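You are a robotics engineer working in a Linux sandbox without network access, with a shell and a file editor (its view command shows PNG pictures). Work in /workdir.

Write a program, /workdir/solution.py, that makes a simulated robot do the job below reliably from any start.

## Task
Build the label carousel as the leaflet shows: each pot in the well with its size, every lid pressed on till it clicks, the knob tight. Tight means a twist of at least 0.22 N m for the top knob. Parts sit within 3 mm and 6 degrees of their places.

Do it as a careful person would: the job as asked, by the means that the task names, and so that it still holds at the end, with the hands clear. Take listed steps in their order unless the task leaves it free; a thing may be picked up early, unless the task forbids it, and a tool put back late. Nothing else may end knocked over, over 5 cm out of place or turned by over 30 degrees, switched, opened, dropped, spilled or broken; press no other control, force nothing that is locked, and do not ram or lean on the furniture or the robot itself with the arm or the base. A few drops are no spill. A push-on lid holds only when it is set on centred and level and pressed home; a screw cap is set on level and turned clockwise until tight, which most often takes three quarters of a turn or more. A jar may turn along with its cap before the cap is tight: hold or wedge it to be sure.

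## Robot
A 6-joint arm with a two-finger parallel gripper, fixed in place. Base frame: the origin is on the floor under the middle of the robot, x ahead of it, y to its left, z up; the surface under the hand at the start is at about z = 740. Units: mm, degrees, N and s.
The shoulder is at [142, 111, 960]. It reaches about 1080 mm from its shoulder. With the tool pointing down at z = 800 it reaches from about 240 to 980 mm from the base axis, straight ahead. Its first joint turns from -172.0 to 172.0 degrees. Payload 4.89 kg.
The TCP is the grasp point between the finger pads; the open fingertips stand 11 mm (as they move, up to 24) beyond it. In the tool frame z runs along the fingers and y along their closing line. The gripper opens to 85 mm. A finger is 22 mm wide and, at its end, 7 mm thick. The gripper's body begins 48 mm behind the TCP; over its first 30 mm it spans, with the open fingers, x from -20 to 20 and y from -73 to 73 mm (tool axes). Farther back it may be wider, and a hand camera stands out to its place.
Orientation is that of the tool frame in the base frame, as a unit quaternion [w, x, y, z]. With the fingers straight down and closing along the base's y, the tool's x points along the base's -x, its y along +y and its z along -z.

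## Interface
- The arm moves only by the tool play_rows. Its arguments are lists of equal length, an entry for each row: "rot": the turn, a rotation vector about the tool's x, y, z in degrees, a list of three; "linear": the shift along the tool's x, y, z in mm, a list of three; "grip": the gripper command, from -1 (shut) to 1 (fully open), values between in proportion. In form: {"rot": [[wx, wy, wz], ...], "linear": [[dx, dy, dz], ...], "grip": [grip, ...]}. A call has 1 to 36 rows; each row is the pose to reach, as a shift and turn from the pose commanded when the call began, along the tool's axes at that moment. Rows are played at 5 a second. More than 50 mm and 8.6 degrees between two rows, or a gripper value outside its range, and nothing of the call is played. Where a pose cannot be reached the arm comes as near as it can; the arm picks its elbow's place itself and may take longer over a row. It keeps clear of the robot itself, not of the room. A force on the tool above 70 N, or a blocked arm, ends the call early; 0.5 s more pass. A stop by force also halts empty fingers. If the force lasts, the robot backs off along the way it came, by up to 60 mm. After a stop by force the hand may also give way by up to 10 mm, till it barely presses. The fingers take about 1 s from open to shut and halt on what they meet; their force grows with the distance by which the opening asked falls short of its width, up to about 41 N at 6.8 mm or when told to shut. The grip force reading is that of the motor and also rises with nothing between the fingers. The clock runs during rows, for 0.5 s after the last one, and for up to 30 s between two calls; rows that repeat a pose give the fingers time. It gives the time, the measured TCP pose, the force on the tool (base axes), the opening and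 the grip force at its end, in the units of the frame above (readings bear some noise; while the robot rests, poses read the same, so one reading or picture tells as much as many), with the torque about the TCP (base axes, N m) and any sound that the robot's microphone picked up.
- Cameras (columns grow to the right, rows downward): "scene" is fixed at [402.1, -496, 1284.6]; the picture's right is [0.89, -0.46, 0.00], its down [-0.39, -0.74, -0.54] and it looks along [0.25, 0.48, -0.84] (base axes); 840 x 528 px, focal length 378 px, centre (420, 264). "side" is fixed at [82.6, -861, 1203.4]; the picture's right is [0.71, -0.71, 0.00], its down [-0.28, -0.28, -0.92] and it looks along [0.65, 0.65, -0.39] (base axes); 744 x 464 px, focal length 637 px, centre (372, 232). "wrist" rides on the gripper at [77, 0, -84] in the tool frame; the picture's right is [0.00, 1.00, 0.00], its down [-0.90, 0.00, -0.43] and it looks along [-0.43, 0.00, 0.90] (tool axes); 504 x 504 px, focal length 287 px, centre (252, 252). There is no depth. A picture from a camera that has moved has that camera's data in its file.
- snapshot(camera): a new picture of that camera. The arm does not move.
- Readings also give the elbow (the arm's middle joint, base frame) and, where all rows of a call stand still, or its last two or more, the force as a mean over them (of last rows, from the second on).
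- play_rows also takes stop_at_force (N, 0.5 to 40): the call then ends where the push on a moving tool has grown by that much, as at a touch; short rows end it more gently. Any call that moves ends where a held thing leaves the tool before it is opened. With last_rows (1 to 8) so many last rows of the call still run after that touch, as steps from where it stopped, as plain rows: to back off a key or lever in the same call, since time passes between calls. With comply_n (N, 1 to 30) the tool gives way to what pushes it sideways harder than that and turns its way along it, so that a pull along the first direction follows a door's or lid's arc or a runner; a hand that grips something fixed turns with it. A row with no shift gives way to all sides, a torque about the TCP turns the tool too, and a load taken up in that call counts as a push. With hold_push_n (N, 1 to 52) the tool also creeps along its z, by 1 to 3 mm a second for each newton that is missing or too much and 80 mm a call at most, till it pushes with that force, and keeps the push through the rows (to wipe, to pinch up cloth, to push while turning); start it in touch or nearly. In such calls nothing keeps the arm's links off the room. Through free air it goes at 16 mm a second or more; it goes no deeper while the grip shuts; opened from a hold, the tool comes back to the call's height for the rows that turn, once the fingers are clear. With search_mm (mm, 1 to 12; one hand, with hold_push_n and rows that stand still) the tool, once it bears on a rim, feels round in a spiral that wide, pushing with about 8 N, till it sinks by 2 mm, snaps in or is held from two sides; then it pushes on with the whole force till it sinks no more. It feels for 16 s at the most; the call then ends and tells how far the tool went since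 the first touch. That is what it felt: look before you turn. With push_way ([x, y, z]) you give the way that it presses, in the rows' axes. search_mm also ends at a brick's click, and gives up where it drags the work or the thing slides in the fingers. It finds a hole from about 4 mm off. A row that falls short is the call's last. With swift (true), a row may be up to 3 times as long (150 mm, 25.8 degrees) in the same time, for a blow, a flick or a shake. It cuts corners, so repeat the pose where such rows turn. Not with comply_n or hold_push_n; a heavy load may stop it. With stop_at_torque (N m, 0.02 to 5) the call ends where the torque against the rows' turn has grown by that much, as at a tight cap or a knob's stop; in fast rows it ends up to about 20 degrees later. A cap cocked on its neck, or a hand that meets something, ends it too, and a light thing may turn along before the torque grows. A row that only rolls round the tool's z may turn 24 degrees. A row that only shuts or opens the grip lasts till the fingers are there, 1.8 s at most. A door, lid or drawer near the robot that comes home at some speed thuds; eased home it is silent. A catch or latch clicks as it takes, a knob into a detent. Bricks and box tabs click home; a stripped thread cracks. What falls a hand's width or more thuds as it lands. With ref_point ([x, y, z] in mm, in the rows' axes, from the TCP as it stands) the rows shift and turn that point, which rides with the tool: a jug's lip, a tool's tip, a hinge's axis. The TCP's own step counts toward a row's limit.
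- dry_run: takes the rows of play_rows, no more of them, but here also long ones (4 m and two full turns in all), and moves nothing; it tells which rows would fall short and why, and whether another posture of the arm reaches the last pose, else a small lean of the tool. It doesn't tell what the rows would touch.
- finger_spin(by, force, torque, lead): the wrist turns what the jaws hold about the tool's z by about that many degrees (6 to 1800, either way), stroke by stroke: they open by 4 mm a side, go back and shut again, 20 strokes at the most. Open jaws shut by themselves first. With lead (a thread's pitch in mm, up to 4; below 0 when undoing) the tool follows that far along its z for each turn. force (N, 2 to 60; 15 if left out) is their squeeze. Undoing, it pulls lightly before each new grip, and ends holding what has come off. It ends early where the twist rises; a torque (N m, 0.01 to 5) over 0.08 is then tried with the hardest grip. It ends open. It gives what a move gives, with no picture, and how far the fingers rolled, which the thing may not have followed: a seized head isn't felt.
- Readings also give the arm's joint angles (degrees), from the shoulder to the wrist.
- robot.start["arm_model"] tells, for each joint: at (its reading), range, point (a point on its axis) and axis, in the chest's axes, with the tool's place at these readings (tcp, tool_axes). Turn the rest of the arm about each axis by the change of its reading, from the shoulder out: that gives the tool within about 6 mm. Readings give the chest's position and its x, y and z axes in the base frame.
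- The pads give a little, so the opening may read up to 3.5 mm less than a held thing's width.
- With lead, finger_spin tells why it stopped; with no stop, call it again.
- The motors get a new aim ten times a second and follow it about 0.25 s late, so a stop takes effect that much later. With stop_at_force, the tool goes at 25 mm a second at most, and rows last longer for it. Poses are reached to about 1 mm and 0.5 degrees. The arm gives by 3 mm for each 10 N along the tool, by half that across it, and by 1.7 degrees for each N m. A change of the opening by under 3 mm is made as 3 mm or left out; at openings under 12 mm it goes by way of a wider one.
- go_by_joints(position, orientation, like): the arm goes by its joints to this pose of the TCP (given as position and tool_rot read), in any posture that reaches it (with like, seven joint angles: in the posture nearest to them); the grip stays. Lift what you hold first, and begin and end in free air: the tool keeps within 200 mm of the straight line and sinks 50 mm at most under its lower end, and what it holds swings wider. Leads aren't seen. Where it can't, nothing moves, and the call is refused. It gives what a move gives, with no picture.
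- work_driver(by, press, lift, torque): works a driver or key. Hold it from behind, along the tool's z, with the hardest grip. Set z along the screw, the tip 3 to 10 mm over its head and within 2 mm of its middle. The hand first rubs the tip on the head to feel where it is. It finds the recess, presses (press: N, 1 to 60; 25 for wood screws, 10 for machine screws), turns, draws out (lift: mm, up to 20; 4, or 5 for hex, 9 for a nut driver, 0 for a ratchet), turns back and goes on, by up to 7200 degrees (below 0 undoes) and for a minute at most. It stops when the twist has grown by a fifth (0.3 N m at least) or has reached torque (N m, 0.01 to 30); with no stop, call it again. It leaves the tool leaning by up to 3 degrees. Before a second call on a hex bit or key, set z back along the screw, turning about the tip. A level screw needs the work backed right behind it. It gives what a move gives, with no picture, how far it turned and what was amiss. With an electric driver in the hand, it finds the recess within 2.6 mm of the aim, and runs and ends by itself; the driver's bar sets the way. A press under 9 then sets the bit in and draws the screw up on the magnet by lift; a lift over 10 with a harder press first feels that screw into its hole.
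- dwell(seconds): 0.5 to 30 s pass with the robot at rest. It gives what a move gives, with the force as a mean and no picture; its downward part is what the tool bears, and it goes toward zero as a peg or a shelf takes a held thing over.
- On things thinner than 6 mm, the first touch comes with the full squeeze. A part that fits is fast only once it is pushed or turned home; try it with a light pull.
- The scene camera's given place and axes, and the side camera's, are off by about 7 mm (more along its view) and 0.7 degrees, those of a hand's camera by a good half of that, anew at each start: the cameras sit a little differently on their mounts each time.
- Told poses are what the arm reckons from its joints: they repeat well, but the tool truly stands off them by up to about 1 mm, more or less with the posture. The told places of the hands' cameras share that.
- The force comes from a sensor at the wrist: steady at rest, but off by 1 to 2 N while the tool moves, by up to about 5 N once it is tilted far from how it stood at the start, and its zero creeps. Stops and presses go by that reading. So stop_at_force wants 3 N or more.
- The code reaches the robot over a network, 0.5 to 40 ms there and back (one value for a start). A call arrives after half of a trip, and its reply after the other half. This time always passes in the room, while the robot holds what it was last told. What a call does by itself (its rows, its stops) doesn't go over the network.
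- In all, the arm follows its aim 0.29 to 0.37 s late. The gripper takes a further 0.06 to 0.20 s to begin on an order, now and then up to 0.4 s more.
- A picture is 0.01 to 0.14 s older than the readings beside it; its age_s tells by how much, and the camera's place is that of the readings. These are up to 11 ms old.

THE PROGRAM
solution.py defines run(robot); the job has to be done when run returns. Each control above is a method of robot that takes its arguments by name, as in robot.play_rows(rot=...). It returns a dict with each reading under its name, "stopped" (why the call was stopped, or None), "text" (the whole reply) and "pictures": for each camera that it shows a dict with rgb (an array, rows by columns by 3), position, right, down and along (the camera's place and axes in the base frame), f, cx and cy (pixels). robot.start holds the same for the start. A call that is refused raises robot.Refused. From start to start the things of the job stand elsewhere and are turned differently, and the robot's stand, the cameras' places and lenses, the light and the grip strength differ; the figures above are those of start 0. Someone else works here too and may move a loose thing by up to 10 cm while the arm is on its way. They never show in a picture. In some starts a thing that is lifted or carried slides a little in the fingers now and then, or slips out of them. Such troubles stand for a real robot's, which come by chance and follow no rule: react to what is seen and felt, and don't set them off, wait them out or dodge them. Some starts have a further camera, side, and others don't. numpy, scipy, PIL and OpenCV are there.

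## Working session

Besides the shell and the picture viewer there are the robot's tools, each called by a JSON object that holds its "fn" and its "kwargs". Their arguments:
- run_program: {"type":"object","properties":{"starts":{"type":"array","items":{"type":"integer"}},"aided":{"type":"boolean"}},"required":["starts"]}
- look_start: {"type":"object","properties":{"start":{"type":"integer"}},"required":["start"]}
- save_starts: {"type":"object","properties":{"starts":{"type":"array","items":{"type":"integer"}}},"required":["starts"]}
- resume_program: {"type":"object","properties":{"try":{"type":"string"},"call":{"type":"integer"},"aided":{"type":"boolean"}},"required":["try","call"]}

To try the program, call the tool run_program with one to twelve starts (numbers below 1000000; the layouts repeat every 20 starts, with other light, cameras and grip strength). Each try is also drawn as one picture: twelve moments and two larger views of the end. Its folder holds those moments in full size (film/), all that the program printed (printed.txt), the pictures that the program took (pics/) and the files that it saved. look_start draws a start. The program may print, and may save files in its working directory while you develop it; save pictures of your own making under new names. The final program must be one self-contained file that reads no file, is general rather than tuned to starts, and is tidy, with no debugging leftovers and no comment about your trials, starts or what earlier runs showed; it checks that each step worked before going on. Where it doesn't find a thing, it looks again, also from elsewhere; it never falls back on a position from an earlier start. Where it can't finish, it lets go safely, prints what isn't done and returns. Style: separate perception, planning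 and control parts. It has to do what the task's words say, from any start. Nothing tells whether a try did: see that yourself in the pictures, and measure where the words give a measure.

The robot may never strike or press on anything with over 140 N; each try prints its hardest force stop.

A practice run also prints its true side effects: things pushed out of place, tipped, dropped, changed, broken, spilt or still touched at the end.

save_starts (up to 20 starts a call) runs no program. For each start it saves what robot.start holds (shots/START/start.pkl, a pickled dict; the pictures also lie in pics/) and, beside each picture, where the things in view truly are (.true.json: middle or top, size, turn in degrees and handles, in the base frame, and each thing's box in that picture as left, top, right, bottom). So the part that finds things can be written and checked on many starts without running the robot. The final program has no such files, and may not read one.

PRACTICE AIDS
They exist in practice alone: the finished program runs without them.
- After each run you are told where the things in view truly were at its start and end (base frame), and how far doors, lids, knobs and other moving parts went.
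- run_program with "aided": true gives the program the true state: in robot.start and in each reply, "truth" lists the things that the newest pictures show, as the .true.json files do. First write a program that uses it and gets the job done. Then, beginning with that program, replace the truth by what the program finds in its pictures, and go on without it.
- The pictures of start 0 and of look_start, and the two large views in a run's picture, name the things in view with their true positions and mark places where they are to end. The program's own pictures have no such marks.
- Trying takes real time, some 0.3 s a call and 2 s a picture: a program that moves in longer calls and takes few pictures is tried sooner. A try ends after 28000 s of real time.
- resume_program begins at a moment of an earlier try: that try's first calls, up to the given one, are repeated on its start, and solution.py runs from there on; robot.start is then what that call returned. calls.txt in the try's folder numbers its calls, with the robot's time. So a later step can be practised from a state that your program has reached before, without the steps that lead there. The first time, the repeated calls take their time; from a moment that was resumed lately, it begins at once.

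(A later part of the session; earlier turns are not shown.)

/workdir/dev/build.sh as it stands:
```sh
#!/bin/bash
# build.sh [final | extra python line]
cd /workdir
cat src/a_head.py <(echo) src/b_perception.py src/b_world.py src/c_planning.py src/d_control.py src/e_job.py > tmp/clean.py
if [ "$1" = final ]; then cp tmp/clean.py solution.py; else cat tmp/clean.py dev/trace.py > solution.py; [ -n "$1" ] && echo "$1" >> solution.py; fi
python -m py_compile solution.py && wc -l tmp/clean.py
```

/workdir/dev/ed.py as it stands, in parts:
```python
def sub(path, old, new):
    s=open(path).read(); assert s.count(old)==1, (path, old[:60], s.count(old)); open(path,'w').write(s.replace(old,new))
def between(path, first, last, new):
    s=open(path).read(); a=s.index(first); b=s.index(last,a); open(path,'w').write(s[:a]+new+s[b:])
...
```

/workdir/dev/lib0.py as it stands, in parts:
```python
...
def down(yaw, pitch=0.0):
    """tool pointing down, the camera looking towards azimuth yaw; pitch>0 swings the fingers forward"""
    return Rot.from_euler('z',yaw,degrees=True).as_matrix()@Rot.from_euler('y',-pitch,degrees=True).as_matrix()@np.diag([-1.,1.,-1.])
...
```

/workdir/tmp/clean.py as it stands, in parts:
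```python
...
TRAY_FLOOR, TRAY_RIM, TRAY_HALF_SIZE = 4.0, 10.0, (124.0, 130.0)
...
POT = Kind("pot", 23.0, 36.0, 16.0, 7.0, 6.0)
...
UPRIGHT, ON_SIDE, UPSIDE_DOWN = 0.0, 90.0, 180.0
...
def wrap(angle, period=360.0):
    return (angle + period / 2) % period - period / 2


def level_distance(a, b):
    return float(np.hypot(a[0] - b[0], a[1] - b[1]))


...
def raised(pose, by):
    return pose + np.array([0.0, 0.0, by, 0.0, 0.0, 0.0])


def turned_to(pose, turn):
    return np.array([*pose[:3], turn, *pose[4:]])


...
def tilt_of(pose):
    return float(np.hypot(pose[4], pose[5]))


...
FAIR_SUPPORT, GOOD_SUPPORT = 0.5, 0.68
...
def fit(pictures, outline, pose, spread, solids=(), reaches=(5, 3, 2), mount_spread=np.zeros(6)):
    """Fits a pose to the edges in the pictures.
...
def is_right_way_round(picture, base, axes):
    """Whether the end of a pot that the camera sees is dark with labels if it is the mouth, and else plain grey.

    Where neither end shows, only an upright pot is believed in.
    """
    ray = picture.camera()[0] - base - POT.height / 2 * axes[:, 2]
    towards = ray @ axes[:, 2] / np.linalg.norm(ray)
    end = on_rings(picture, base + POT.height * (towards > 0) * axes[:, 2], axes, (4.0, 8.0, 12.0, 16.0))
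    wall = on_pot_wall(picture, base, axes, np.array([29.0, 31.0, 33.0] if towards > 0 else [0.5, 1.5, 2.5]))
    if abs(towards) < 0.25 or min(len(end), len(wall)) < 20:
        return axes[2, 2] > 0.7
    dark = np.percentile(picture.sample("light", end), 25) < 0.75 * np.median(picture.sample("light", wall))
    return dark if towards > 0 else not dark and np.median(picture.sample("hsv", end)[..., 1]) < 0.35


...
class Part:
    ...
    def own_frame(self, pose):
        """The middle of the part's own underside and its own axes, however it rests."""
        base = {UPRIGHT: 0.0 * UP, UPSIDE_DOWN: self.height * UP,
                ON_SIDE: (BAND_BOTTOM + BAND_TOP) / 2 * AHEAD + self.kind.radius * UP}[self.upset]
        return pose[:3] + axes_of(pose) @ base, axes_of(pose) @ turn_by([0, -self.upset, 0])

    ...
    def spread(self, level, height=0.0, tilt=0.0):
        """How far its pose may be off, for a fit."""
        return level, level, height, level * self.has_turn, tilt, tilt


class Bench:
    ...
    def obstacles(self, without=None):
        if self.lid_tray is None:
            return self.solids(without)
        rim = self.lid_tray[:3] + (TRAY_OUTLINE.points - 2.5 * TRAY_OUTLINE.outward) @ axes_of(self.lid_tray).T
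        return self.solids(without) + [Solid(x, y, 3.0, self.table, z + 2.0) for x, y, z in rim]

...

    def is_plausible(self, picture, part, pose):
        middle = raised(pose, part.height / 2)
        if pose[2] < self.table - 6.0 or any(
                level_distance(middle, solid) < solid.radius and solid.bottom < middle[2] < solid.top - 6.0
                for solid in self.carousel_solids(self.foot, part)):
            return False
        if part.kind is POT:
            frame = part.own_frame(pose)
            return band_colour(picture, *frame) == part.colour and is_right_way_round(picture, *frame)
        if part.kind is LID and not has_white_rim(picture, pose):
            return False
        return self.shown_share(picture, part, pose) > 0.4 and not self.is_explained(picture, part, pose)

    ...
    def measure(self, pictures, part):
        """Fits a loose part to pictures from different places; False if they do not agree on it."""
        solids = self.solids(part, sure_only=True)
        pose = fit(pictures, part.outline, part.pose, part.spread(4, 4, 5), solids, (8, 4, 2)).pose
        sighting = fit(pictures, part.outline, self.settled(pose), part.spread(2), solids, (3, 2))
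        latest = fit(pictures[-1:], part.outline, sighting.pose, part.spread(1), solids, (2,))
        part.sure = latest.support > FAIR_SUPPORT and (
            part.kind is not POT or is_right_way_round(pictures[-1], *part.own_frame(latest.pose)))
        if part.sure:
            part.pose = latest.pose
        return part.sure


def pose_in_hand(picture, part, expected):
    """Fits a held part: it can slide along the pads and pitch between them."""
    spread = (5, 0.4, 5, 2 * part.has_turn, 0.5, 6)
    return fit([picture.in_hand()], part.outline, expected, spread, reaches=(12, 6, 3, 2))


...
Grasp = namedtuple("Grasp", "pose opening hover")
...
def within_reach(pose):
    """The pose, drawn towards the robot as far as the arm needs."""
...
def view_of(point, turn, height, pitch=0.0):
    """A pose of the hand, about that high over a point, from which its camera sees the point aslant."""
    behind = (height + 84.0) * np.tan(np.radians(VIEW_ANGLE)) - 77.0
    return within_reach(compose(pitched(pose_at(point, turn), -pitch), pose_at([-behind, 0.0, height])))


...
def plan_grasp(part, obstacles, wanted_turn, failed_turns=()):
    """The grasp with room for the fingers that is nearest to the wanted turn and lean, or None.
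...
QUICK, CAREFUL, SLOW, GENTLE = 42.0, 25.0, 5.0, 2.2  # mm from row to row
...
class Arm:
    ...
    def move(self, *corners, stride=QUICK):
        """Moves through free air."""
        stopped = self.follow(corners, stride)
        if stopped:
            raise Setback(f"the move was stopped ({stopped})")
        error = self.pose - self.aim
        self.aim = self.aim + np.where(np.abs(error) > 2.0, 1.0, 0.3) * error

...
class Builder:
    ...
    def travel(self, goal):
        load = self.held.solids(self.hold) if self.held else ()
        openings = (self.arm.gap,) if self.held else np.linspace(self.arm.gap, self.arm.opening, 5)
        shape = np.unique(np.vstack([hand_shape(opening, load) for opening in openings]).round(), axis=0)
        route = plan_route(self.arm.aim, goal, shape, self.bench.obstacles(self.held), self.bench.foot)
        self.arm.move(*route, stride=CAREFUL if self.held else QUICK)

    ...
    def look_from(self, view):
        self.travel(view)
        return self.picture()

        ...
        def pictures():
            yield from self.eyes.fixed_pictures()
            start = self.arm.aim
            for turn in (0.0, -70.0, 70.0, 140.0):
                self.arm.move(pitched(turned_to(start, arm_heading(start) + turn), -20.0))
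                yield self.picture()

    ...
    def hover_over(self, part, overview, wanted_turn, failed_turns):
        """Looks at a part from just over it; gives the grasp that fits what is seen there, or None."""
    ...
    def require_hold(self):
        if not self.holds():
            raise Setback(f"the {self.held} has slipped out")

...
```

```bash
cd /workdir; cat src/c_planning.py src/d_control.py
```

```text
# ======================================================================================
# PLANNING
# ======================================================================================

ARM_AXIS = np.array([60.0, 0.0, 960.0])
ARM_SIDE_OFFSET, WRIST_LENGTH, WRIST_OFFSET, ARM_SPAN = 134.0, 242.0, 100.0, 800.0
WRIST_RANGE = 160.0
VIEW_ANGLE = 28.0
ROOM_BESIDE, ROOM_BELOW, LEAST_ROOM = 8.0, 12.0, -2.5

Grasp = namedtuple("Grasp", "pose opening hover")


def arm_heading(point):
    """The azimuth of the plane in which the arm reaches to a point."""
    reach = max(level_distance(point, ARM_AXIS), ARM_SIDE_OFFSET)
    return azimuth(point[:3] - ARM_AXIS) - np.degrees(np.arcsin(ARM_SIDE_OFFSET / reach))


def unwound(pose):
    """The same pose of the hand, with its turn counted so that the wrist stays within its range."""
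    heading = arm_heading(pose)
    return turned_to(pose, heading + wrap(pose[3] - heading))


def is_reachable(pose):
    along_hand = axes_of(pose)[:, 2]
    wrist = pose[:3] + WRIST_LENGTH * along_hand
    sideways = unit(arm_heading(wrist) + 90.0)
    outward = np.cross(sideways, along_hand)
    forearm_end = wrist - WRIST_OFFSET * outward / np.linalg.norm(outward)
    return np.linalg.norm(forearm_end - ARM_AXIS - ARM_SIDE_OFFSET * sideways) < ARM_SPAN


def within_reach(pose):
    """The pose, drawn towards the robot as far as the arm needs."""
    pose = pose.copy()
    for _ in range(200):
        if is_reachable(pose):
            break
        pose[:3] -= 2.0 * unit(azimuth(pose[:3] - ARM_AXIS))
    return pose


def view_of(point, turn, height, pitch=0.0):
    """A pose of the hand, about that high over a point, from which its camera sees the point aslant."""
    behind = (height + 84.0) * np.tan(np.radians(VIEW_ANGLE)) - 77.0
    return within_reach(compose(pitched(pose_at(point, turn), -pitch), pose_at([-behind, 0.0, height])))


def calibration_views(foot):
    wells, heading = raised(foot, FOOT_PLATE + WELL_DEPTH)[:3], arm_heading(foot)
    aside = [wells + 45.0 * unit(foot[3]) + 70.0 * side * unit(foot[3] + 90.0) for side in (1, -1)]
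    return [view_of(wells, heading - 80.0, 150.0), view_of(wells, heading + 130.0, 150.0),
            view_of(wells, foot[3], 150.0, 20.0), view_of(wells, foot[3], 150.0, -25.0),
            view_of(aside[0], foot[3], 170.0), view_of(aside[1], foot[3], 170.0)]


def survey_views(foot):
    """Views of the table on both sides of the carousel and behind it, then farther out."""
    places = [(60, -250), (215, 0), (60, 250), (150, 300), (-30, 300), (-60, 0), (-30, -300), (150, -300),
              (240, -150), (40, -440), (40, 420)]
    return [view_of(compose(foot, pose_at([x, y, 0.0])), foot[3], 230.0) for x, y in places]


def search_views(place, foot):
    """Views of a place from several sides, then of the whole table."""
    near = [view_of(place, foot[3] + turn, height) for turn, height in ((0, 150), (-60, 200), (50, 200))]
    return near + sorted(survey_views(foot), key=lambda view: level_distance(view, place))


def hand_shape(opening, load=()):
    """The hand and the solids that it carries, as rows of x, y, height of the underside and radius."""
    half, tip = opening / 2, -fingertip_depth(opening)
    finger = [(x, half + 3.5, tip, 3.8) for x in (-7.5, 0.0, 7.5)]
    finger += [(x, half + 6.0, tip + 12.0, 6.5) for x in (-5.0, 5.0)]
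    finger += [(x, half + 17.0, tip + 36.0, 13.0) for x in (-7.0, 7.0)] + [(0.0, 52.0, 42.0, 24.0)]
    body = [(0.0, 0.0, 46.0, 42.0), (-77.0, 0.0, 60.0, 25.0), (46.0, 0.0, 75.0, 24.0)]
    wrist = [(-160.0, 0.0, WRIST_LENGTH, 140.0), (55.0, 0.0, WRIST_LENGTH, 140.0), (40.0, 0.0, 130.0, 45.0)]
    carried = [(solid.x, solid.y, solid.bottom, solid.radius) for solid in load]
    return np.array(finger + [(x, -y, z, r) for x, y, z, r in finger] + body + wrist + carried)


def gaps_and_heights(pose, shape, obstacles):
    """For each piece of the hand and each obstacle: the level gap, and the piece's height over it."""
    pieces, obstacles = pose[:3] + shape[:, :3] @ axes_of(pose).T, np.asarray(obstacles)
    gaps = np.linalg.norm(pieces[:, None, :2] - obstacles[:, :2], axis=-1) - shape[:, 3:] - obstacles[:, 2]
    return gaps, pieces[:, 2:] - obstacles[:, 4]


def room_at(pose, shape, obstacles):
    """The least gap beside the hand as it comes straight down to a pose."""
    gaps, heights = gaps_and_heights(pose, shape, obstacles)
    return np.min(gaps[heights < 1.0], initial=100.0)


def free_height(pose, shape, obstacles):
    """The least height of the TCP at which the hand passes safely over this place."""
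    gaps, heights = gaps_and_heights(pose, shape, obstacles)
    return pose[2] + ROOM_BELOW - np.min(heights[gaps < ROOM_BESIDE], initial=1000.0)


def steps_between(start, goal, stride, turn_stride=8.0):
    """Evenly spaced poses of the hand, the goal the last of them."""
    change = goal - start
    count = max(np.linalg.norm(change[:3]) / stride, (abs(change[3]) + tilt_of(change)) / turn_stride, 1.0)
    return list(np.linspace(start, goal, int(np.ceil(count)) + 1)[1:])


def plan_route(start, goal, shape, obstacles, post):
    """Corners of a short, low way: up, across (round the post if that pays) and down."""
    start, goal, obstacles = unwound(start), unwound(goal), np.array(obstacles)
    detours = [start[:3]] + [post[:3] + radius * unit(angle) for radius in (80, 125) for angle in range(0, 360, 30)]
    best, best_cost = None, np.inf
    for via in [[]] + [[np.array([*place[:2], *goal[2:]])] for place in detours]:
        corners = [start, *via, goal]
        length = sum(level_distance(a, b) for a, b in zip(corners, corners[1:])) + 60.0 * len(via)
        if length + 2.5 * max(start[2], goal[2]) >= best_cost or not all(map(is_reachable, via)):
            continue
        poses = [pose for a, b in zip(corners, corners[1:]) for pose in steps_between(a, b, 8.0)]
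        height = max(free_height(pose, shape, obstacles) for pose in poses)
        cost = length + 2.5 * max(height, start[2], goal[2])
        if cost < best_cost:
            best, best_cost = [within_reach(raised(c, max(height - c[2], 0.0))) for c in corners], cost
    return best + [goal]


def grasp_pose(part, turn, lean):
    """The hand round a part; leaning, it takes the part by the lower corners of its pads."""
    kind = part.kind
    pad = np.array([-6.0 if lean else 0.0, 0.0, -fingertip_depth(2 * kind.radius)])
    contact = pitched(pose_at((kind.grip_height + 5.0 * np.sin(np.radians(lean))) * UP), -lean)
    return compose(compose(turned_to(part.pose, turn), contact), pose_at(-pad))


def plan_grasp(part, obstacles, wanted_turn, failed_turns=()):
    """The grasp with room for the fingers that is nearest to the wanted turn and lean, or None.

    The hand stands upright if it can, but leans far to take a lid that it has to turn over.
    """
    kind, heading, obstacles = part.kind, arm_heading(part.pose), np.array(obstacles)
    leans = (0.0, 12.0, 18.0, 24.0, 30.0)
    if part.upset:
        wanted_turn = part.pose[3] if part.has_turn else heading
        leans = (45.0, 38.0, 0.0) if kind is LID else leans
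    turns = part.pose[3] + np.arange(-20.0, 21.0, 10.0) if part.has_turn else wanted_turn + np.arange(-180.0, 180.0, 7.5)
    best, best_merit = None, -np.inf
    for lean in leans:
        for turn in turns[np.abs(wrap(turns - heading)) < (WRIST_RANGE if lean <= 30.0 else 80.0)]:
            pose = grasp_pose(part, turn, lean)
            hover = raised(pose, part.height - kind.grip_height + 14.0)
            if not is_reachable(hover):
                continue
            cost = 0.02 * abs(wrap(turn - wanted_turn)) + (8.0 + 0.2 * abs(lean - leans[0])) * (lean != leans[0])
            cost += 6.0 * sum(abs(wrap(turn - failed, 180.0)) < 25.0 for failed in failed_turns)
            for slack in (kind.slack, 3.5):
                opening = 2 * (kind.radius + slack)
                room = room_at(pose, hand_shape(opening), obstacles)
                if room > LEAST_ROOM and min(room, slack) - cost > best_merit:
                    best, best_merit = Grasp(pose, opening, hover), min(room, slack) - cost
    return best


def plan_tipping(part, hold, foot, obstacles):
    """The pose of the hand that stands a fallen part on its edge, past the point from which it drops towards upright.

    It is the one with the most room that the arm reaches on the table in front of the kit, or None.
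    """
    kind, obstacles = part.kind, np.array(obstacles)
    middle = compose(hold, pose_at(part.height / 2 * UP))[:3]
    shape = hand_shape(2 * (kind.radius + kind.slack))
    best, best_room = None, 0.0
    for aside in (-120.0, 120.0, -200.0, 200.0, 0.0):
        place = compose(foot, pose_at([-155.0, aside, np.hypot(kind.radius, kind.height / 2)]))
        beside = min(level_distance(place, solid) - solid[2] for solid in obstacles) - kind.radius
        for turn in arm_heading(place) + np.outer((75.0, 60.0, 90.0, 45.0, 105.0), (1, -1)).ravel():
            pose = compose(pitched(turned_to(place, turn), 70.0 if kind is LID else 62.0), pose_at(-middle))
            room = min(room_at(pose, shape, obstacles), beside, 40.0)
            if room > best_room and is_reachable(raised(pose, 100.0)):
                best, best_room = pose, room
    return best


def spare_place(part, places, obstacles):
    """Of places where parts have stood, the nearest with room for this one and within easy reach."""
    def merit(place):
        room = min(level_distance(place, solid) - solid.radius for solid in obstacles if solid.top > place[2] + 1.0)
        room -= max(solid.radius for solid in part.solids(place))
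        return min(room, 12.0) - 0.01 * level_distance(place, part.pose)
    return max((place for place in places if is_reachable(pose_at(place[:3] + 150.0 * UP))), key=merit, default=None)


# ======================================================================================
# CONTROL
# ======================================================================================

QUICK, CAREFUL, SLOW, GENTLE = 42.0, 25.0, 5.0, 2.2  # mm from row to row
ROWS_PER_CALL = 20
STIFFNESS = 2.0
TOUCH = 4.0


class Setback(Exception):
    """Something went wrong that another attempt may mend."""


class Arm:
    def __init__(self, robot):
        self.robot = robot
        self.reading = robot.start
        self.aim = self.pose
        self.opening = self.gap
        self.heard = ""

    @property
    def pose(self):
        w, x, y, z = self.reading["tool_rot"]
        return unwound(pose_from(self.reading["position"], Rotation.from_quat([x, y, z, w]).as_matrix() @ POINTING_DOWN))

    @property
    def gap(self):
        return self.reading["finger_gap"]

    @property
    def lift(self):
        """The upward force on the hand."""
        return self.reading.get("mean force", self.reading["wrist_force"])[2]

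    def grips(self, width):
        """Whether the fingers have halted on something about that wide."""
        return self.opening + 1.3 < self.gap < width + 3.0 and self.gap > width - 5.5

    def accept(self, reading):
        self.reading = reading
        self.heard += " ".join(line for line in reading["text"].splitlines() if line.startswith("heard"))

    def play(self, poses, **options):
        """Plays poses as rows; tells why the call ended early, if it did."""
        axes = axes_of(self.aim) @ POINTING_DOWN
        self.accept(self.robot.play_rows(
            rot=[turn_vector(axes.T @ axes_of(pose) @ POINTING_DOWN).tolist() for pose in poses],
            linear=[(axes.T @ (pose[:3] - self.aim[:3])).tolist() for pose in poses],
            grip=[float(np.clip(2 * self.opening / FULL_OPENING - 1, -1, 1))] * len(poses), **options))
        self.aim = self.pose if self.reading["stopped"] else poses[-1]
        return self.reading["stopped"]

    def follow(self, corners, stride, **options):
        poses, last = [], self.aim
        for corner in map(unwound, corners):
            if np.abs(corner - last).max() > 0.05:
                poses += steps_between(last, corner, stride) + [corner]
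                last = corner
        poses.append(last)
        for rows in np.array_split(poses, -(-len(poses) // ROWS_PER_CALL)):
            if self.play(list(rows), **options):
                break
        return self.reading["stopped"]

    def move(self, *corners, stride=QUICK):
        """Moves through free air."""
        stopped = self.follow(corners, stride)
        if stopped:
            raise Setback(f"the move was stopped ({stopped})")
        error = self.pose - self.aim
        self.aim = self.aim + np.where(np.abs(error) > 2.0, 1.0, 0.3) * error

    def feel_to(self, *corners, stride=GENTLE):
        """Moves slowly; True if it ended at a touch."""
        return bool(self.follow(corners, stride, stop_at_force=TOUCH))

    def bear_down(self, lowest):
        """Goes straight down until the hand bears on something for good; False if it meets nothing."""
        unloaded = self.lift
        for _ in range(4):
            if not self.feel_to(raised(lowest, self.aim[2] - lowest[2]), lowest):
                break
            self.play([raised(self.aim, -2.5)] * 2)
            if self.lift > unloaded + 2.0:
                self.play([raised(self.aim, 2.3)])
                return True
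        return False

    def set_opening(self, opening):
        self.opening = opening
        self.play([self.aim])

    def push(self, force, rows, **options):
        """Presses down with a force, then eases off; gives the pose while it pressed."""
        unloaded = self.lift
        self.play([self.aim] * rows, hold_push_n=force, **options)
        pressed = self.aim = self.pose
        self.play([raised(pressed, max(self.lift - unloaded, 0.0) / STIFFNESS)] * 2)
        self.aim = self.pose
        return pressed

    def roll_down(self, by):
        """Turns the hand clockwise under a light push, to start a thread."""
        self.play(steps_between(self.aim, turned_to(self.aim, self.aim[3] - by), CAREFUL, 20.0), hold_push_n=4)
        self.aim = self.pose

    def spin(self, by, torque):
        """Screws down what is between the fingers; True if the twist rose to the torque."""
        self.accept(self.robot.finger_spin(by=by, force=30, torque=torque, lead=THREAD_PITCH))
        self.aim, self.opening = self.pose, self.gap
        return "rose to the torque" in self.reading["text"]
```

```bash
cd /workdir; cat src/e_job.py
```

```text
# ======================================================================================
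# THE JOB
# ======================================================================================

ATTEMPTS = 7
KNOB_TWIST = 0.36


class Unfinished(Exception):
    """The job cannot be taken any further."""


class Builder:
    def __init__(self, robot):
        self.arm, self.eyes, self.bench = Arm(robot), Eyes(robot), Bench()
        self.calibrated = False
        self.held = None    # the part in the fingers
        self.hold = None    # its pose in the hand's frame
        self.sighted = None  # that pose as the pictures show it
        self.vacated = []   # places where parts have stood
        self.closed = set()  # colours of the pots whose lids have clicked

    # ---------------------------------------------------------------- moving and looking

    def travel(self, goal):
        load = self.held.solids(self.hold) if self.held else ()
        openings = (self.arm.gap,) if self.held else np.linspace(self.arm.gap, self.arm.opening, 5)
        shape = np.unique(np.vstack([hand_shape(opening, load) for opening in openings]).round(), axis=0)
        route = plan_route(self.arm.aim, goal, shape, self.bench.obstacles(self.held), self.bench.foot)
        self.arm.move(*route, stride=CAREFUL if self.held else QUICK)

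    def picture(self):
        picture = self.eyes.hand_picture(self.arm.pose, self.arm.gap)
        if self.held is not None:
            self.held.pose = compose(picture.hand_pose(), self.hold)
        return picture

    def look_from(self, view):
        self.travel(view)
        return self.picture()

    def spot_foot(self):
        """A first, rough sighting of the foot: by the fixed cameras, else by turning the hand camera."""
        def pictures():
            yield from self.eyes.fixed_pictures()
            start = self.arm.aim
            for turn in (0.0, -70.0, 70.0, 140.0):
                self.arm.move(pitched(turned_to(start, arm_heading(start) + turn), -20.0))
                yield self.picture()

        for picture in pictures():
            sighting = find_plate(picture, FOOT_OUTLINE, FOOT_PLATE, TABLE_Z, ARM_AXIS, 1000.0, foot_solids)
            if sighting is not None and sighting.support > FAIR_SUPPORT:
                return pose_at([*sighting.pose[:2], TABLE_Z], sighting.pose[3])
        raise Setback("the foot is not to be seen")

    def find_foot(self):
        """Finds the foot, and with it how the hand camera sits on its mount."""
        self.eyes.forget_calibration()
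        self.bench.foot = self.spot_foot()
        first = self.look_from(view_of(self.bench.foot, self.bench.foot[3], 260.0))
        if not self.bench.search_carousel(first):
            raise Setback("the foot is not where it was seen")
        pictures = [first] + [self.look_from(view) for view in calibration_views(self.bench.foot)]
        sighting = self.eyes.calibrate(pictures, self.bench.foot)
        if min(fit([p], FOOT_OUTLINE, sighting.pose, (0.3, 0.3, 0, 0, 0, 0), foot_solids(sighting.pose), (2,)).support
               for p in pictures) < FAIR_SUPPORT:
            raise Setback("the pictures of the foot do not agree")
        self.bench.foot, self.calibrated = sighting.pose, True

    def survey(self):
        for view in survey_views(self.bench.foot):
            picture = self.look_from(view)
            self.bench.update(picture)
            if self.bench.lid_tray is None:
                self.bench.find_lid_tray(picture)
            if all(part.pose is not None for part in self.bench.parts):
                return

    def find_carousel(self):
        if self.held is None:
            self.arm.opening = FULL_OPENING
        for turn, height in ((0.0, 170.0), (-50.0, 230.0), (50.0, 230.0)):
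            top = raised(self.bench.foot, self.bench.top_plate()[2])
            picture = self.look_from(view_of(top, top[3] + turn, height))
            if self.bench.track_carousel(picture) or self.bench.search_carousel(picture):
                return
        raise Setback("the carousel is not to be seen")

    def sightings(self, part):
        """Looks for a part from ever new places; gives each picture that shows it."""
        bench = self.bench
        for view in search_views(bench.foot if part.pose is None else part.pose, bench.foot):
            picture = self.look_from(view)
            part.sure = False
            bench.update(picture)
            if not part.sure:
                bench.search_fallen(picture, part)
            if part.sure:
                yield picture

    # ---------------------------------------------------------------- taking and setting down

    def pick(self, part, wanted_turn):
        """Takes a part between the fingers, without lifting it yet."""
        failed_turns = []
        for overview in self.sightings(part):
            grasp = self.hover_over(part, overview, wanted_turn, failed_turns)
            if grasp is None:
                continue
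            if self.close_on(part, grasp):
                return
            failed_turns.append(grasp.pose[3])
            self.arm.set_opening(grasp.opening)
            self.arm.move(grasp.hover)
        raise Setback(f"the {part} could not be {'taken' if failed_turns else 'found'}")

    def hover_over(self, part, overview, wanted_turn, failed_turns):
        """Looks at a part from just over it; gives the grasp that fits what is seen there, or None."""
        for _ in range(2):
            planned_for = part.pose
            grasp = plan_grasp(part, self.bench.obstacles(part), wanted_turn, failed_turns)
            if grasp is None:
                return None
            self.arm.opening = grasp.opening
            if not self.bench.measure([overview, self.look_from(grasp.hover)], part):
                return None
            change = part.pose - planned_for
            if np.all(np.abs(change) < (3.0, 3.0, 4.0, 3.0, 2.0, 2.0)):
                shift = change * (1, 1, 1, 0, 0, 0)
                return Grasp(grasp.pose + shift, grasp.opening, grasp.hover + shift)
        return None

    def close_fingers(self, part, *corners):
        """Goes down round a part and grips it; True if the fingers find its width."""
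        if self.arm.feel_to(*corners, stride=SLOW):
            return False
        width = 2 * part.kind.radius
        self.arm.set_opening(width - part.kind.squeeze)
        return self.arm.grips(width)

    def close_on(self, part, grasp):
        if not self.close_fingers(part, grasp.hover, grasp.pose):
            return False
        picture = self.picture()
        hand = picture.hand_pose()
        settled = fit([picture], part.outline, part.pose, part.spread(3), reaches=(8, 4, 2))
        if settled.support > FAIR_SUPPORT:
            part.pose = settled.pose
        if part.kind is not TIER:
            part.pose = turned_to(part.pose, hand[3])
        self.held, self.hold = part, compose(inverse(hand), part.pose)
        self.sighted = pose_in_hand(picture, part, self.hold).pose
        if tilt_of(part.pose) == 0.0 and part.pose[2] <= self.bench.table + TRAY_FLOOR:
            self.vacated.append(part.pose)
        return True

    def holds(self):
        return self.held is not None and self.arm.grips(2 * self.held.kind.radius)

    def require_hold(self):
        if not self.holds():
            raise Setback(f"the {self.held} has slipped out")

    def check_hold(self, picture):
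        """Looks at the held part; True if it has slid in the fingers."""
        self.require_hold()
        sighting = pose_in_hand(picture, self.held, self.sighted)
        if sighting.support < 0.35 or shift_in_picture(picture.in_hand(), self.held.outline, self.sighted, sighting.pose) < 1.3:
            return False
        self.hold, self.sighted = self.hold + sighting.pose - self.sighted, sighting.pose
        return True

    def hand_for(self, pose):
        return compose(pose, inverse(self.hold))

    def height_over(self, pose):
        return compose(self.arm.pose, self.hold)[2] - pose[2]

    def bring_over(self, seat, height):
        """Carries the held part over a seat on the carousel, till a look shows that neither has moved."""
        for _ in range(4):
            foot = self.bench.foot
            picture = self.look_from(self.hand_for(raised(compose(foot, seat), height)))
            slid = self.check_hold(picture)
            if self.held.kind is not TIER and not self.bench.track_carousel(picture):
                self.find_carousel()
                self.travel(self.hand_for(raised(compose(self.bench.foot, seat), height)))
            if not slid and level_distance(foot, self.bench.foot) < 2.0:
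                return

    def lower_onto(self, pose, tolerance, feel_round):
        """Lowers the held part till it bears; True if that is at the height of the pose."""
        if not self.arm.bear_down(raised(self.hand_for(pose), -8.0)):
            return False
        self.require_hold()
        if feel_round and tolerance < self.height_over(pose):
            self.arm.push(8.0, 5, search_mm=3)
        return self.height_over(pose) < tolerance

    def release(self):
        part, self.held = self.held, None
        part.pose = compose(self.arm.pose, self.hold)
        self.arm.set_opening(2 * (part.kind.radius + part.kind.slack))
        self.arm.move(raised(self.arm.aim, part.kind.height - part.kind.grip_height + 12.0))

    def put_aside(self):
        part = self.held
        part.pose = compose(self.arm.pose, self.hold)
        place = spare_place(part, self.vacated, self.bench.obstacles(part))
        if place is None:
            raise Unfinished(f"there is no room to put the {part} down")
        place = turned_to(place, part.pose[3])
        self.check_hold(self.look_from(self.hand_for(raised(place, 20.0))))
        self.arm.feel_to(self.hand_for(raised(place, -7.0)))
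        self.release()
        part.pose = place

    def tip_over(self):
        """Lets a fallen part down on its edge, so that it drops towards upright."""
        arm, bench, part = self.arm, self.bench, self.held
        pose = plan_tipping(part, self.hold, bench.foot, bench.obstacles(part))
        if pose is None:
            raise Setback(f"there is no room to turn the {part} over")
        self.travel(raised(pose, 15.0))
        self.require_hold()
        if not arm.feel_to(raised(pose, -14.0)):
            raise Setback(f"there is nothing to set the {part} down on")
        middle = compose(compose(arm.pose, self.hold), pose_at(part.height / 2 * UP))
        self.held, part.pose, part.upset, part.sure = None, pose_at([*middle[:2], bench.table]), UPRIGHT, False
        arm.set_opening(2 * (part.kind.radius + part.kind.slack))
        arm.move(raised(arm.aim, 60.0), stride=CAREFUL)

    def take(self, part, turn):
        """Picks a part so that it sits straight in the hand.

        One that has fallen over is first stood up, and one at the edge of the reach is first brought nearer.
        """
        for _ in range(4):
            self.pick(part, turn)
            if part.upset:
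                self.tip_over()
            elif tilt_of(self.hold) > 8.0:
                self.put_aside()
            else:
                return
        raise Setback(f"the {part} could not be taken upright")

    def touch_top(self, top):
        """Feels with the shut fingers for a top just under the hand; gives how much higher it is than expected."""
        touching = turned_to(raised(top, fingertip_depth(0.0)), self.arm.aim[3])
        self.arm.move(raised(touching, 12.0))
        self.arm.set_opening(0.0)
        self.arm.feel_to(raised(touching, -6.0))
        return self.arm.pose[2] - touching[2]

    def inspect(self, part, seat, height=90.0):
        """Looks at a part that was set in, and books it as built in if it sits right."""
        bench = self.bench
        for turn in (0.0, -40.0, 40.0):
            picture = self.look_from(view_of(compose(bench.foot, seat), bench.foot[3] + seat[3] + turn, height))
            if part.kind is not TIER:
                bench.track_carousel(picture)
            place, solids = compose(bench.foot, seat), bench.solids(part, sure_only=True)
            sighting = fit([picture], part.outline, place, part.spread(3, 3, 4), solids, (6, 3, 2))
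            if sighting.support > FAIR_SUPPORT and abs(sighting.pose[2] - place[2]) < 3.0 and tilt_of(sighting.pose) < 5.0:
                upright = fit([picture], part.outline, pose_at([*sighting.pose[:2], place[2]], sighting.pose[3]),
                              part.spread(2), solids, (3, 2)).pose
                if level_distance(upright, place) < 3.0:
                    part.pose, part.sure, part.seat = upright, True, compose(inverse(bench.foot), upright)
                    return
        raise Setback(f"the {part} does not sit in its place")

    # ---------------------------------------------------------------- the leaflet's steps

    @staticmethod
    def well_seat(colour):
        """A well in the foot's frame, turned as the hand has to be to clear the post or the knob."""
        if colour in LOWER_WELLS:
            return pose_at(well_offset(LOWER_WELLS.index(colour)) + FOOT_PLATE * UP)
        index = UPPER_WELLS.index(colour)
        return pose_at(well_offset(index) + (TIER_SEAT + TIER_PLATE) * UP, -45.0 if index % 2 else 45.0)

    def set_in(self, part, seat, hover, tolerance):
        self.take(part, self.bench.foot[3] + seat[3])
        for attempt in range(3):
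            self.bring_over(seat, hover)
            if self.lower_onto(compose(self.bench.foot, seat), tolerance, feel_round=attempt > 0):
                return
        raise Setback(f"the {part} does not go in")

    def set_pot(self, colour):
        pot, seat = self.bench.pots[colour], self.well_seat(colour)
        self.set_in(pot, seat, WELL_DEPTH + ROOM_BELOW, 4.5)
        self.release()
        self.inspect(pot, seat)

    def close_pot(self, colour):
        bench = self.bench
        if colour not in self.closed:
            lid = min((lid for lid in bench.lids if lid.seat is None),
                      key=lambda lid: (lid.sure, np.inf if lid.pose is None else level_distance(lid.pose, ARM_AXIS)))
            seat = turned_to(raised(bench.pots[colour].seat, LID_SEAT), self.well_seat(colour)[3])
            self.arm.heard = ""
            self.set_in(lid, seat, 20.0, 4.0)
            self.release()
            if not self.press_lid(compose(bench.foot, seat)):
                lid.sure = False
                raise Setback("the lid did not click")
            lid.pose, lid.seat = compose(bench.foot, seat), seat
            self.closed.add(colour)
        self.find_carousel()

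    def press_lid(self, place):
        """Presses on a lid with the shut fingers, harder each time; True once it has clicked."""
        arm = self.arm
        self.touch_top(raised(place, LID.height))
        for force in (28.0, 40.0, 52.0):
            arm.push(force, 6)
            if "snap" in arm.heard:
                break
        arm.move(raised(arm.aim, 15.0))
        return "snap" in arm.heard

    def set_tier(self):
        seat = pose_at(TIER_SEAT * UP)
        self.set_in(self.bench.tier, seat, STUD_TOP - TIER_SEAT + ROOM_BELOW, 2.5)
        self.release()
        self.inspect(self.bench.tier, seat, 150.0)

    def set_collar(self):
        seat = pose_at(COLLAR_SEAT * UP)
        self.set_in(self.bench.collar, seat, STUD_TOP - COLLAR_SEAT + ROOM_BELOW, 3.0)
        self.release()
        self.inspect(self.bench.collar, seat)

    def screw_knob(self):
        bench, arm, knob = self.bench, self.arm, self.bench.knob
        if knob.seat is None:
            self.set_in(knob, pose_at(THREAD_START * UP), 18.0, 2.2)
            self.held, knob.seat = None, pose_at(KNOB_SEAT * UP)
            arm.roll_down(150.0)
        else:
            self.grip_knob()
        tight = any(arm.spin(720, KNOB_TWIST) for _ in range(6))
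        too_high = self.touch_top(raised(compose(bench.foot, knob.seat), KNOB.height))
        arm.move(raised(arm.aim, 15.0))
        if not tight or abs(too_high) > 3.0:
            raise Setback("the knob is not tight on the collar")
        self.find_carousel()

    def grip_knob(self):
        """Takes hold of the knob again where it sits on the stud."""
        knob = self.bench.knob
        knob.pose = compose(self.bench.foot, raised(knob.seat, 3.0))
        grasp = grasp_pose(knob, knob.pose[3], 0.0)
        self.arm.opening = 2 * (KNOB.radius + KNOB.slack)
        self.travel(raised(grasp, 35.0))
        if not self.close_fingers(knob, grasp):
            knob.seat, knob.sure = None, False
            raise Setback("the knob is not on the stud")

    def recover(self):
        """Brings the hand up and empties it, and looks whether the carousel still stands where it did."""
        arm, part = self.arm, self.held
        if part is not None and not self.holds():
            part.pose = pose_at([*compose(arm.pose, self.hold)[:2], self.bench.table])
            part.sure, self.held = False, None
        if self.held is not None:
            self.put_aside()
        if self.calibrated:
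            self.find_carousel()

    def persist(self, name, step):
        for attempt in range(ATTEMPTS):
            try:
                if attempt:
                    self.recover()
                return step()
            except Setback as setback:
                print(f"{name}: {setback}")
        raise Unfinished(f"{ATTEMPTS} attempts failed")

    def steps(self):
        def pots_and_lids(colours):
            return ([(f"{colour} pot", partial(self.set_pot, colour)) for colour in colours]
                    + [(f"lid of the {colour} pot", partial(self.close_pot, colour)) for colour in colours])
        return ([("finding the foot", self.find_foot), ("finding the parts", self.survey)]
                + pots_and_lids(("blue", "green", "red", "yellow"))
                + [("upper tier", self.set_tier), ("collar", self.set_collar), ("knob", self.screw_knob)]
                + pots_and_lids(("pink", "purple", "teal", "orange")))

    def withdraw(self):
        """Puts down what is held and takes the hand well clear."""
        if self.held is not None:
            self.recover()
        self.arm.move(within_reach(raised(self.arm.aim, max(TABLE_Z + 260.0 - self.arm.aim[2], 0.0))))


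def run(robot):
    builder = Builder(robot)
    steps = builder.steps()
    try:
        while steps:
            builder.persist(*steps[0])
            steps.pop(0)
    except (Unfinished, robot.Refused) as reason:
        print(f"Stopped: {reason}. Not done: {', '.join(name for name, _ in steps)}.")
    else:
        print("The carousel is built.")
    try:
        builder.withdraw()
    except (Setback, Unfinished, robot.Refused) as reason:
        print(f"The hand could not withdraw: {reason}.")
```

```bash
cd /workdir; cat dev/trace.py dev/ed.py dev/sum.sh dev/v.py dev/off.py
```

```text
# ---- development tracing (not part of the final program)
import time as _time, pickle as _pickle, sys as _sys, traceback as _tb
np.set_printoptions(precision=1, suppress=True, linewidth=220)
_log = open("log.txt", "w")
_state = {"n": 0, "calls": 0, "clock": 0.0, "b": None}
def _say(*a):
    print(f"[{_state['calls']:3d} {_state['clock']:6.1f}]", *a, file=_log, flush=True)
_rng, _dropped = np.random.default_rng(), set()
class _Proxy:
    def __init__(s, r): s._r = r; s.start = r.start; s.Refused = r.Refused
    def __getattr__(s, name):
        f = getattr(s._r, name)
        def call(**kw):
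            b = _state["b"]; chance = globals().get("DROP", {}).get(b.held.kind.name, 0) if b and b.held else 0
            if name == "play_rows" and len(kw) == 3 and len(kw["rot"]) >= 6 and b.held not in _dropped and _rng.random() < chance:
                _dropped.add(b.held); k = _rng.integers(1, len(kw["rot"]) - 2); g = kw["grip"][0]
                r = f(rot=kw["rot"][:k + 2], linear=kw["linear"][:k + 2], grip=[g] * k + [min(g + 0.4, 1)] * 2)
                r = f(rot=[[0, 0, 0]], linear=[[0, 0, 0]], grip=[g]); r["stopped"] = "test drop"; _state["calls"] += 2
                _say("PRINT DROPPED", b.held, r["position"]); return r
            try: r = f(**kw)
            except s.Refused as e:
                _say("REFUSED", name, e); raise
            _state["calls"] += 1
            if name == "snapshot":
                _say("  snap", kw["camera"]); return r
            _state["clock"] = r["clock"]
            w, x, y, z = r["tool_rot"]
            p = pose_from(r["position"], Rotation.from_quat([x, y, z, w]).as_matrix() @ POINTING_DOWN)
            extra = [l[:150] for l in r["text"].split("\n") if not l.startswith(("clock", "position", "tool_rot", "wrist_force", "mean force", "ft_torque", "finger_gap", "gripper_force", "joint", "elbow", "chest"))]
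            opt = {k: v for k, v in kw.items() if k not in ("rot", "linear", "grip")}
            _say(f"  {name[:4]} n{len(kw.get('rot', []))}", opt or "", p, "F", r.get("mean force", r["wrist_force"]), "Tz", r["ft_torque"][2], "gap", r["finger_gap"], r["gripper_force"], *extra)
            return r
        return call
def _wrap(owner, name, show):
    f = getattr(owner, name) if not isinstance(owner, dict) else owner[name]
    def g(*a, **k):
        t = _time.process_time(); r = f(*a, **k); m = show(r, *a, **k)
        if m is not None: _say(name, m, f"({_time.process_time() - t:.1f}s)")
        return r
    owner.__setitem__(name, g) if isinstance(owner, dict) else setattr(owner, name, g)
def _fitshow(r, pics, outline, pose, spread, *a, **k):
    caller = _sys._getframe(2).f_code.co_name
    if caller in ("update", "search", "<listcomp>", "find_upright", "find_lid_tray"): return None
    return f"<{caller}> pics{[getattr(p, 'number', '') for p in pics]} {r.pose} d{r.pose - pose} s{r.support:.2f}"
_wrap(globals(), "fit", _fitshow)
def _picshow(r, eyes, hand, opening):
    r.number = _state["calls"]; b = _state["b"]
    _pickle.dump(dict(n=r.number, data=dict(rgb=cv2.imencode(".png", r.raw)[1], position=r.told_eye, right=r.told_axes[:, 0], down=r.told_axes[:, 1], along=r.told_axes[:, 2], f=r.focal, cx=r.centre[0] + .5, cy=r.centre[1] + .5), on_hand=r.on_hand, opening=opening, gains=r.lens.gains, mount=r.lens.mount, foot=b.bench.foot, parts=[(p.pose, p.sure, p.seat) for p in b.bench.parts], held=None if b.held is None else b.bench.parts.index(b.held), hold=b.hold, tray=b.bench.lid_tray, upsets=[p.upset for p in b.bench.parts]), _pics); _pics.flush()
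_pics = open("pics.pkl", "wb")
_wrap(Eyes, "hand_picture", _picshow)
_wrap(Eyes, "calibrate", lambda r, e, *a: f"mount {np.round(e.lenses['wrist'].mount, 2).tolist()} gains {np.round(e.lenses['wrist'].gains * 255, 2).tolist()}")
_wrap(Bench, "search", lambda r, b, pic, part, levels, *a: f"{part} upset {part.upset} {r.pose} s{r.support:.2f} levels {len(levels)}" if r else None)
_wrap(Bench, "search_fallen", lambda r, b, pic, part: f"FALLEN {part} upset {part.upset} {part.pose}" if part.sure else f"{part} NOT FOUND wide")
_wrap(globals(), "plan_tipping", lambda r, part, hold, *a: f"TIP {part} upset {part.upset} hold {hold} -> {r}")
_wrap(Bench, "update", lambda r, b, pic: "unsure: " + ",".join(str(p) for p in b.loose() if not p.sure))
_wrap(Bench, "find_lid_tray", lambda r, b, pic: f"{b.lid_tray}")
_wrap(globals(), "plan_grasp", lambda r, part, obst, *a: f"{part} at {part.pose} -> {r and r.pose} open {r and r.opening} room {r and round(room_at(r.pose, hand_shape(r.opening), obst), 1)}")
_wrap(Builder, "close_on", lambda r, b, part, *a: f"{part} {r} hold {b.hold}")
_wrap(Builder, "check_hold", lambda r, b, pic: f"SLID hold {b.hold}" if r else None)
_wrap(Builder, "height_over", lambda r, b, pose: f"{r:.1f} off {compose(b.arm.pose, b.hold)[:2] - pose[:2]}")
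_wrap(Builder, "inspect", lambda r, b, part, seat, *a: f"{part} seat {part.seat} off {part.seat[:2] - seat[:2]}")
_wrap(Builder, "touch_top", lambda r, b, top: f"{r:.1f}")
_persist, _init, _run, _print = Builder.persist, Builder.__init__, run, print
def _p(self, name, step):
    _say("=====", name); _persist(self, name, step)
    if name == globals().get("STOP_AFTER"): raise Unfinished("trial ends")
def _flip(b, part, times):
    real = globals()["plan_grasp"]
    def fake(p, obst, wanted, failed=()):
        q = copy(p)
        if p.upset == ON_SIDE: q.pose = turned_to(p.pose, p.pose[3] + 180)
        elif p.kind is LID: q.upset = UPSIDE_DOWN
        return real(q, obst, wanted, failed)
    globals()["plan_grasp"] = fake
    try:
        for i in range(times):
            b.pick(part, b.bench.foot[3]); b.tip_over()
    finally: globals()["plan_grasp"] = real
_steps = Builder.steps
def _s(b):
    s = _steps(b)
    if "FLIPTEST" not in globals(): return s
    d = dict(s); near = lambda: min(b.bench.lids, key=lambda l: 1e9 if l.pose is None or l.seat is not None else level_distance(l.pose, ARM_AXIS))
    return s[:2] + [("flip blue", lambda: _flip(b, b.bench.pots["blue"], 2)), ("blue pot", d["blue pot"]), ("flip lid", lambda: _flip(b, near(), 1)), ("lid of the blue pot", d["lid of the blue pot"])]
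Builder.steps = _s
def _i(self, robot): _init(self, robot); _state["b"] = self
Builder.persist, Builder.__init__ = _p, _i
def print(*a, **k):
    _print(*a, **k)
    if "file" not in k: _say("PRINT", *a)
def run(robot):
    try: _run(_Proxy(robot))
    except Exception: _say(_tb.format_exc()); raise
    _print("clock", _state["clock"], "calls", _state["calls"], "cpu", round(_time.process_time()))
def sub(path, old, new):
    s=open(path).read(); assert s.count(old)==1, (path, old[:60], s.count(old)); open(path,'w').write(s.replace(old,new))
def between(path, first, last, new):
    s=open(path).read(); a=s.index(first); b=s.index(last,a); open(path,'w').write(s[:a]+new+s[b:])
H,P,W,L,C,J=('/workdir/src/'+n+'.py' for n in 'a_head b_perception b_world c_planning d_control e_job'.split())
#!/bin/bash
# sum.sh run-glob : the notable events of tries
for d in /workdir/runs/$1*; do echo "#### $(basename $d)"; awk '/=====/{step=$0; sub(/.*===== /,"",step); next} /SLID|FALLEN|TIP|PRINT|REFUSED|Traceback|Error|NOT FOUND|search_mm|left the tool|close_on.*False|thud|crack|<find_plate>/{ print substr(step ": " $0,1,'${2:-200}') }' $d/log.txt | grep -v "^finding the foot.*find_plate"; grep -h "touch_top" $d/log.txt | awk '{printf "%s ", $(NF-1)}'; echo; tail -n 1 $d/printed.txt; done
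# v.py run scale cols n... : pictures with the believed parts drawn (env PLAIN=1: nothing drawn, CROP)
exec(open('/workdir/dev/off.py').read())
R=records(sys.argv[1]); S=float(sys.argv[2]); ims=[]; ns=[int(n) for n in sys.argv[4:]]
crop=tuple(map(int,os.environ['CROP'].split(','))) if 'CROP' in os.environ else None
for n in ns:
    p,b=revive(R[n]); items=[]
    if not os.environ.get('PLAIN'):
        o,_,h=b.top_plate(); items=[(o,raised(b.foot,h),b.solids())]
        for i,q in enumerate(b.parts):
            if i==R[n]['held']: items.append((q.outline,compose(p.hand_pose(),R[n]['hold'])))
            elif q.pose is not None: items.append((q.outline,q.pose,b.solids(q)))
    ims.append(draw(p,items,S,crop))
sheet(ims,int(sys.argv[3]),labels=ns)
import pickle,json,glob,time,sys,os
exec(''.join(open(f'/workdir/src/{n}.py').read() for n in 'a_head b_perception b_world c_planning d_control e_job'.split()))
np.set_printoptions(precision=2,suppress=True,linewidth=200)
def qR(q): return Rotation.from_quat([q[1],q[2],q[3],q[0]]).as_matrix()
def rundir(r): return sorted(glob.glob(f'/workdir/runs/{int(r):03d}_*'))[0] if str(r).isdigit() else r
def records(r):
    f=open(rundir(r)+'/pics.pkl','rb'); out={}
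    while True:
        try: d=pickle.load(f)
        except EOFError: return out
        out[d['n']]=d
def revive(d,lens=None):
    if lens is None: lens=Lens(); lens.gains=d['gains']; lens.mount=d['mount'].copy()
    data=dict(d['data']); data['rgb']=cv2.imdecode(data['rgb'],1)
    p=Picture(data,lens,d['on_hand'],d['opening']); b=Bench(); b.foot=d['foot']; b.lid_tray=d['tray']
    for part,(pose,sure,seat) in zip(b.parts,d['parts']): part.pose,part.sure,part.seat=pose,sure,seat; part.upset=d.get("upsets",[0.0]*19)[b.parts.index(part)]
    p.number=d['n']
    return p,b
def draw(pic,items=(),S=2,crop=None,mask=False):
    im=cv2.resize(pic.raw,None,fx=S,fy=S,interpolation=cv2.INTER_CUBIC).copy()
    if mask:
        m=cv2.resize(pic.image('free'),None,fx=S,fy=S,interpolation=cv2.INTER_NEAREST)==0; im[m,0]=np.clip(im[m,0].astype(int)+50,0,255)
    for it in items:
        o,pose=it[:2]; sol=it[2] if len(it)>2 else ()
        m=match_edges(pic,o,pose,2,sol); ax=axes_of(pose); P=pose[:3]+o.points@ax.T; px=pic.project(P)
        sh=facing(o,P,o.outward@ax.T,pic.camera()[0])&~hidden(P,pic.camera()[0],sol); good=np.zeros(len(P),bool); good[m.index[np.abs(edge_errors(pic,o,pose,m))<1.2]]=True
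        for p,g in zip(px[sh],good[sh]):
            if np.abs(p).max()<5000: cv2.circle(im,tuple(np.round(((p+.5)*S-.5)*16).astype(int).tolist()),16,(0,255,0) if g else (255,0,255),-1,cv2.LINE_AA,4)
    if crop: im=im[int(crop[1]*S):int(crop[3]*S),int(crop[0]*S):int(crop[2]*S)]
    return np.ascontiguousarray(im)
def sheet(ims,cols,out='/workdir/tmp/a.png',labels=None):
    H=max(i.shape[0] for i in ims);W=max(i.shape[1] for i in ims)
    ims=[cv2.copyMakeBorder(i,0,H-i.shape[0],0,W-i.shape[1],0) for i in ims]
    for i,l in zip(ims,labels or []): cv2.putText(i,str(l),(4,14),0,.5,(255,255,0),1)
    while len(ims)%cols: ims.append(ims[0]*0)
    cv2.imwrite(out,np.vstack([np.hstack(ims[i:i+cols]) for i in range(0,len(ims),cols)])[...,::-1])
```

```bash
cd /workdir; cat > tmp/e1.py <<'EOF'
exec(open('/workdir/dev/ed.py').read())
# 1: lift before pitching
sub(J, '''        self.travel(raised(pose, 15.0))
        self.require_hold()
''', '''        arm.move(within_reach(raised(arm.aim, 45.0)), stride=CAREFUL)
        self.travel(raised(pose, 45.0))
        arm.move(raised(pose, 12.0), stride=CAREFUL)
        self.require_hold()
''')
# 2: no tilt for a lying pot
sub(W, '''        """How far its pose may be off, for a fit."""
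        return level, level, height, level * self.has_turn, tilt, tilt
''', '''        """How far its pose may be off, for a fit; the roll of a pot on its side does not show."""
        tilt *= self.upset != ON_SIDE
        return level, level, height, level * self.has_turn, tilt, tilt
''')
# 3: lying pot, either way round
sub(P, '''    Where neither end shows, only an upright pot is believed in.
''', '''    Where neither end shows, a pot is not believed to stand upside down.
''')
sub(P, "        return axes[2, 2] > 0.7\n", "        return axes[2, 2] > -0.7\n")
between(W, "        latest = fit(pictures[-1:], part.outline, sighting.pose", "\n\ndef pose_in_hand", '''        pose, support = fit(pictures[-1:], part.outline, sighting.pose, part.spread(1), solids, (2,))
        if part.upset == ON_SIDE and not is_right_way_round(pictures[-1], *part.own_frame(pose)):
            pose = turned_to(pose, wrap(pose[3] + 180.0))
        part.sure = support > FAIR_SUPPORT and (
            part.kind is not POT or is_right_way_round(pictures[-1], *part.own_frame(pose)))
        if part.sure:
            part.pose = pose
        return part.sure
''')
# 4: steep view for a far-leaning grasp
between(J, "    def hover_over(self", "    def close_fingers", '''    def hover_over(self, part, overview, wanted_turn, failed_turns):
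        """Looks at a part from just over it; gives the grasp that fits what is seen there, or None."""
        for _ in range(3):
            planned_for = part.pose
            grasp = plan_grasp(part, self.bench.obstacles(part), wanted_turn, failed_turns)
            if grasp is None:
                return None
            self.arm.opening = grasp.opening
            too_flat = tilt_of(grasp.pose) > 35.0
            view = view_of(part.pose, grasp.pose[3], 70.0) if too_flat else grasp.hover
            if not self.bench.measure([overview, self.look_from(view)], part):
                return None
            change = part.pose - planned_for
            if np.all(np.abs(change) < (3.0, 3.0, 4.0, 3.0, 2.0, 2.0)):
                shift = change * (1, 1, 1, 0, 0, 0)
                if too_flat:
                    self.travel(grasp.hover + shift)
                return Grasp(grasp.pose + shift, grasp.opening, grasp.hover + shift)
        return None

''')
# 5: a part has to rest on something
between(W, "    def is_plausible(self", "        if part.kind is POT:\n            frame", '''    def can_rest_at(self, part, pose):
        """Whether a part at this pose would be borne by something and be inside nothing."""
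        middle, solids = raised(pose, part.height / 2), self.solids(part, sure_only=True)
        if any(level_distance(middle, s) < s.radius and s.bottom < middle[2] < s.top - 6.0 for s in solids):
            return False
        tops = [s.top for s in solids if level_distance(middle, s) < s.radius + part.kind.radius]
        return self.table - 6.0 < pose[2] < max(tops, default=self.table + TRAY_FLOOR) + 10.0

    def is_plausible(self, picture, part, pose):
        if not self.can_rest_at(part, pose):
            return False
''')
EOF
python tmp/e1.py && dev/build.sh 'FLIPTEST=1'
```

```text
1554 tmp/clean.py
```

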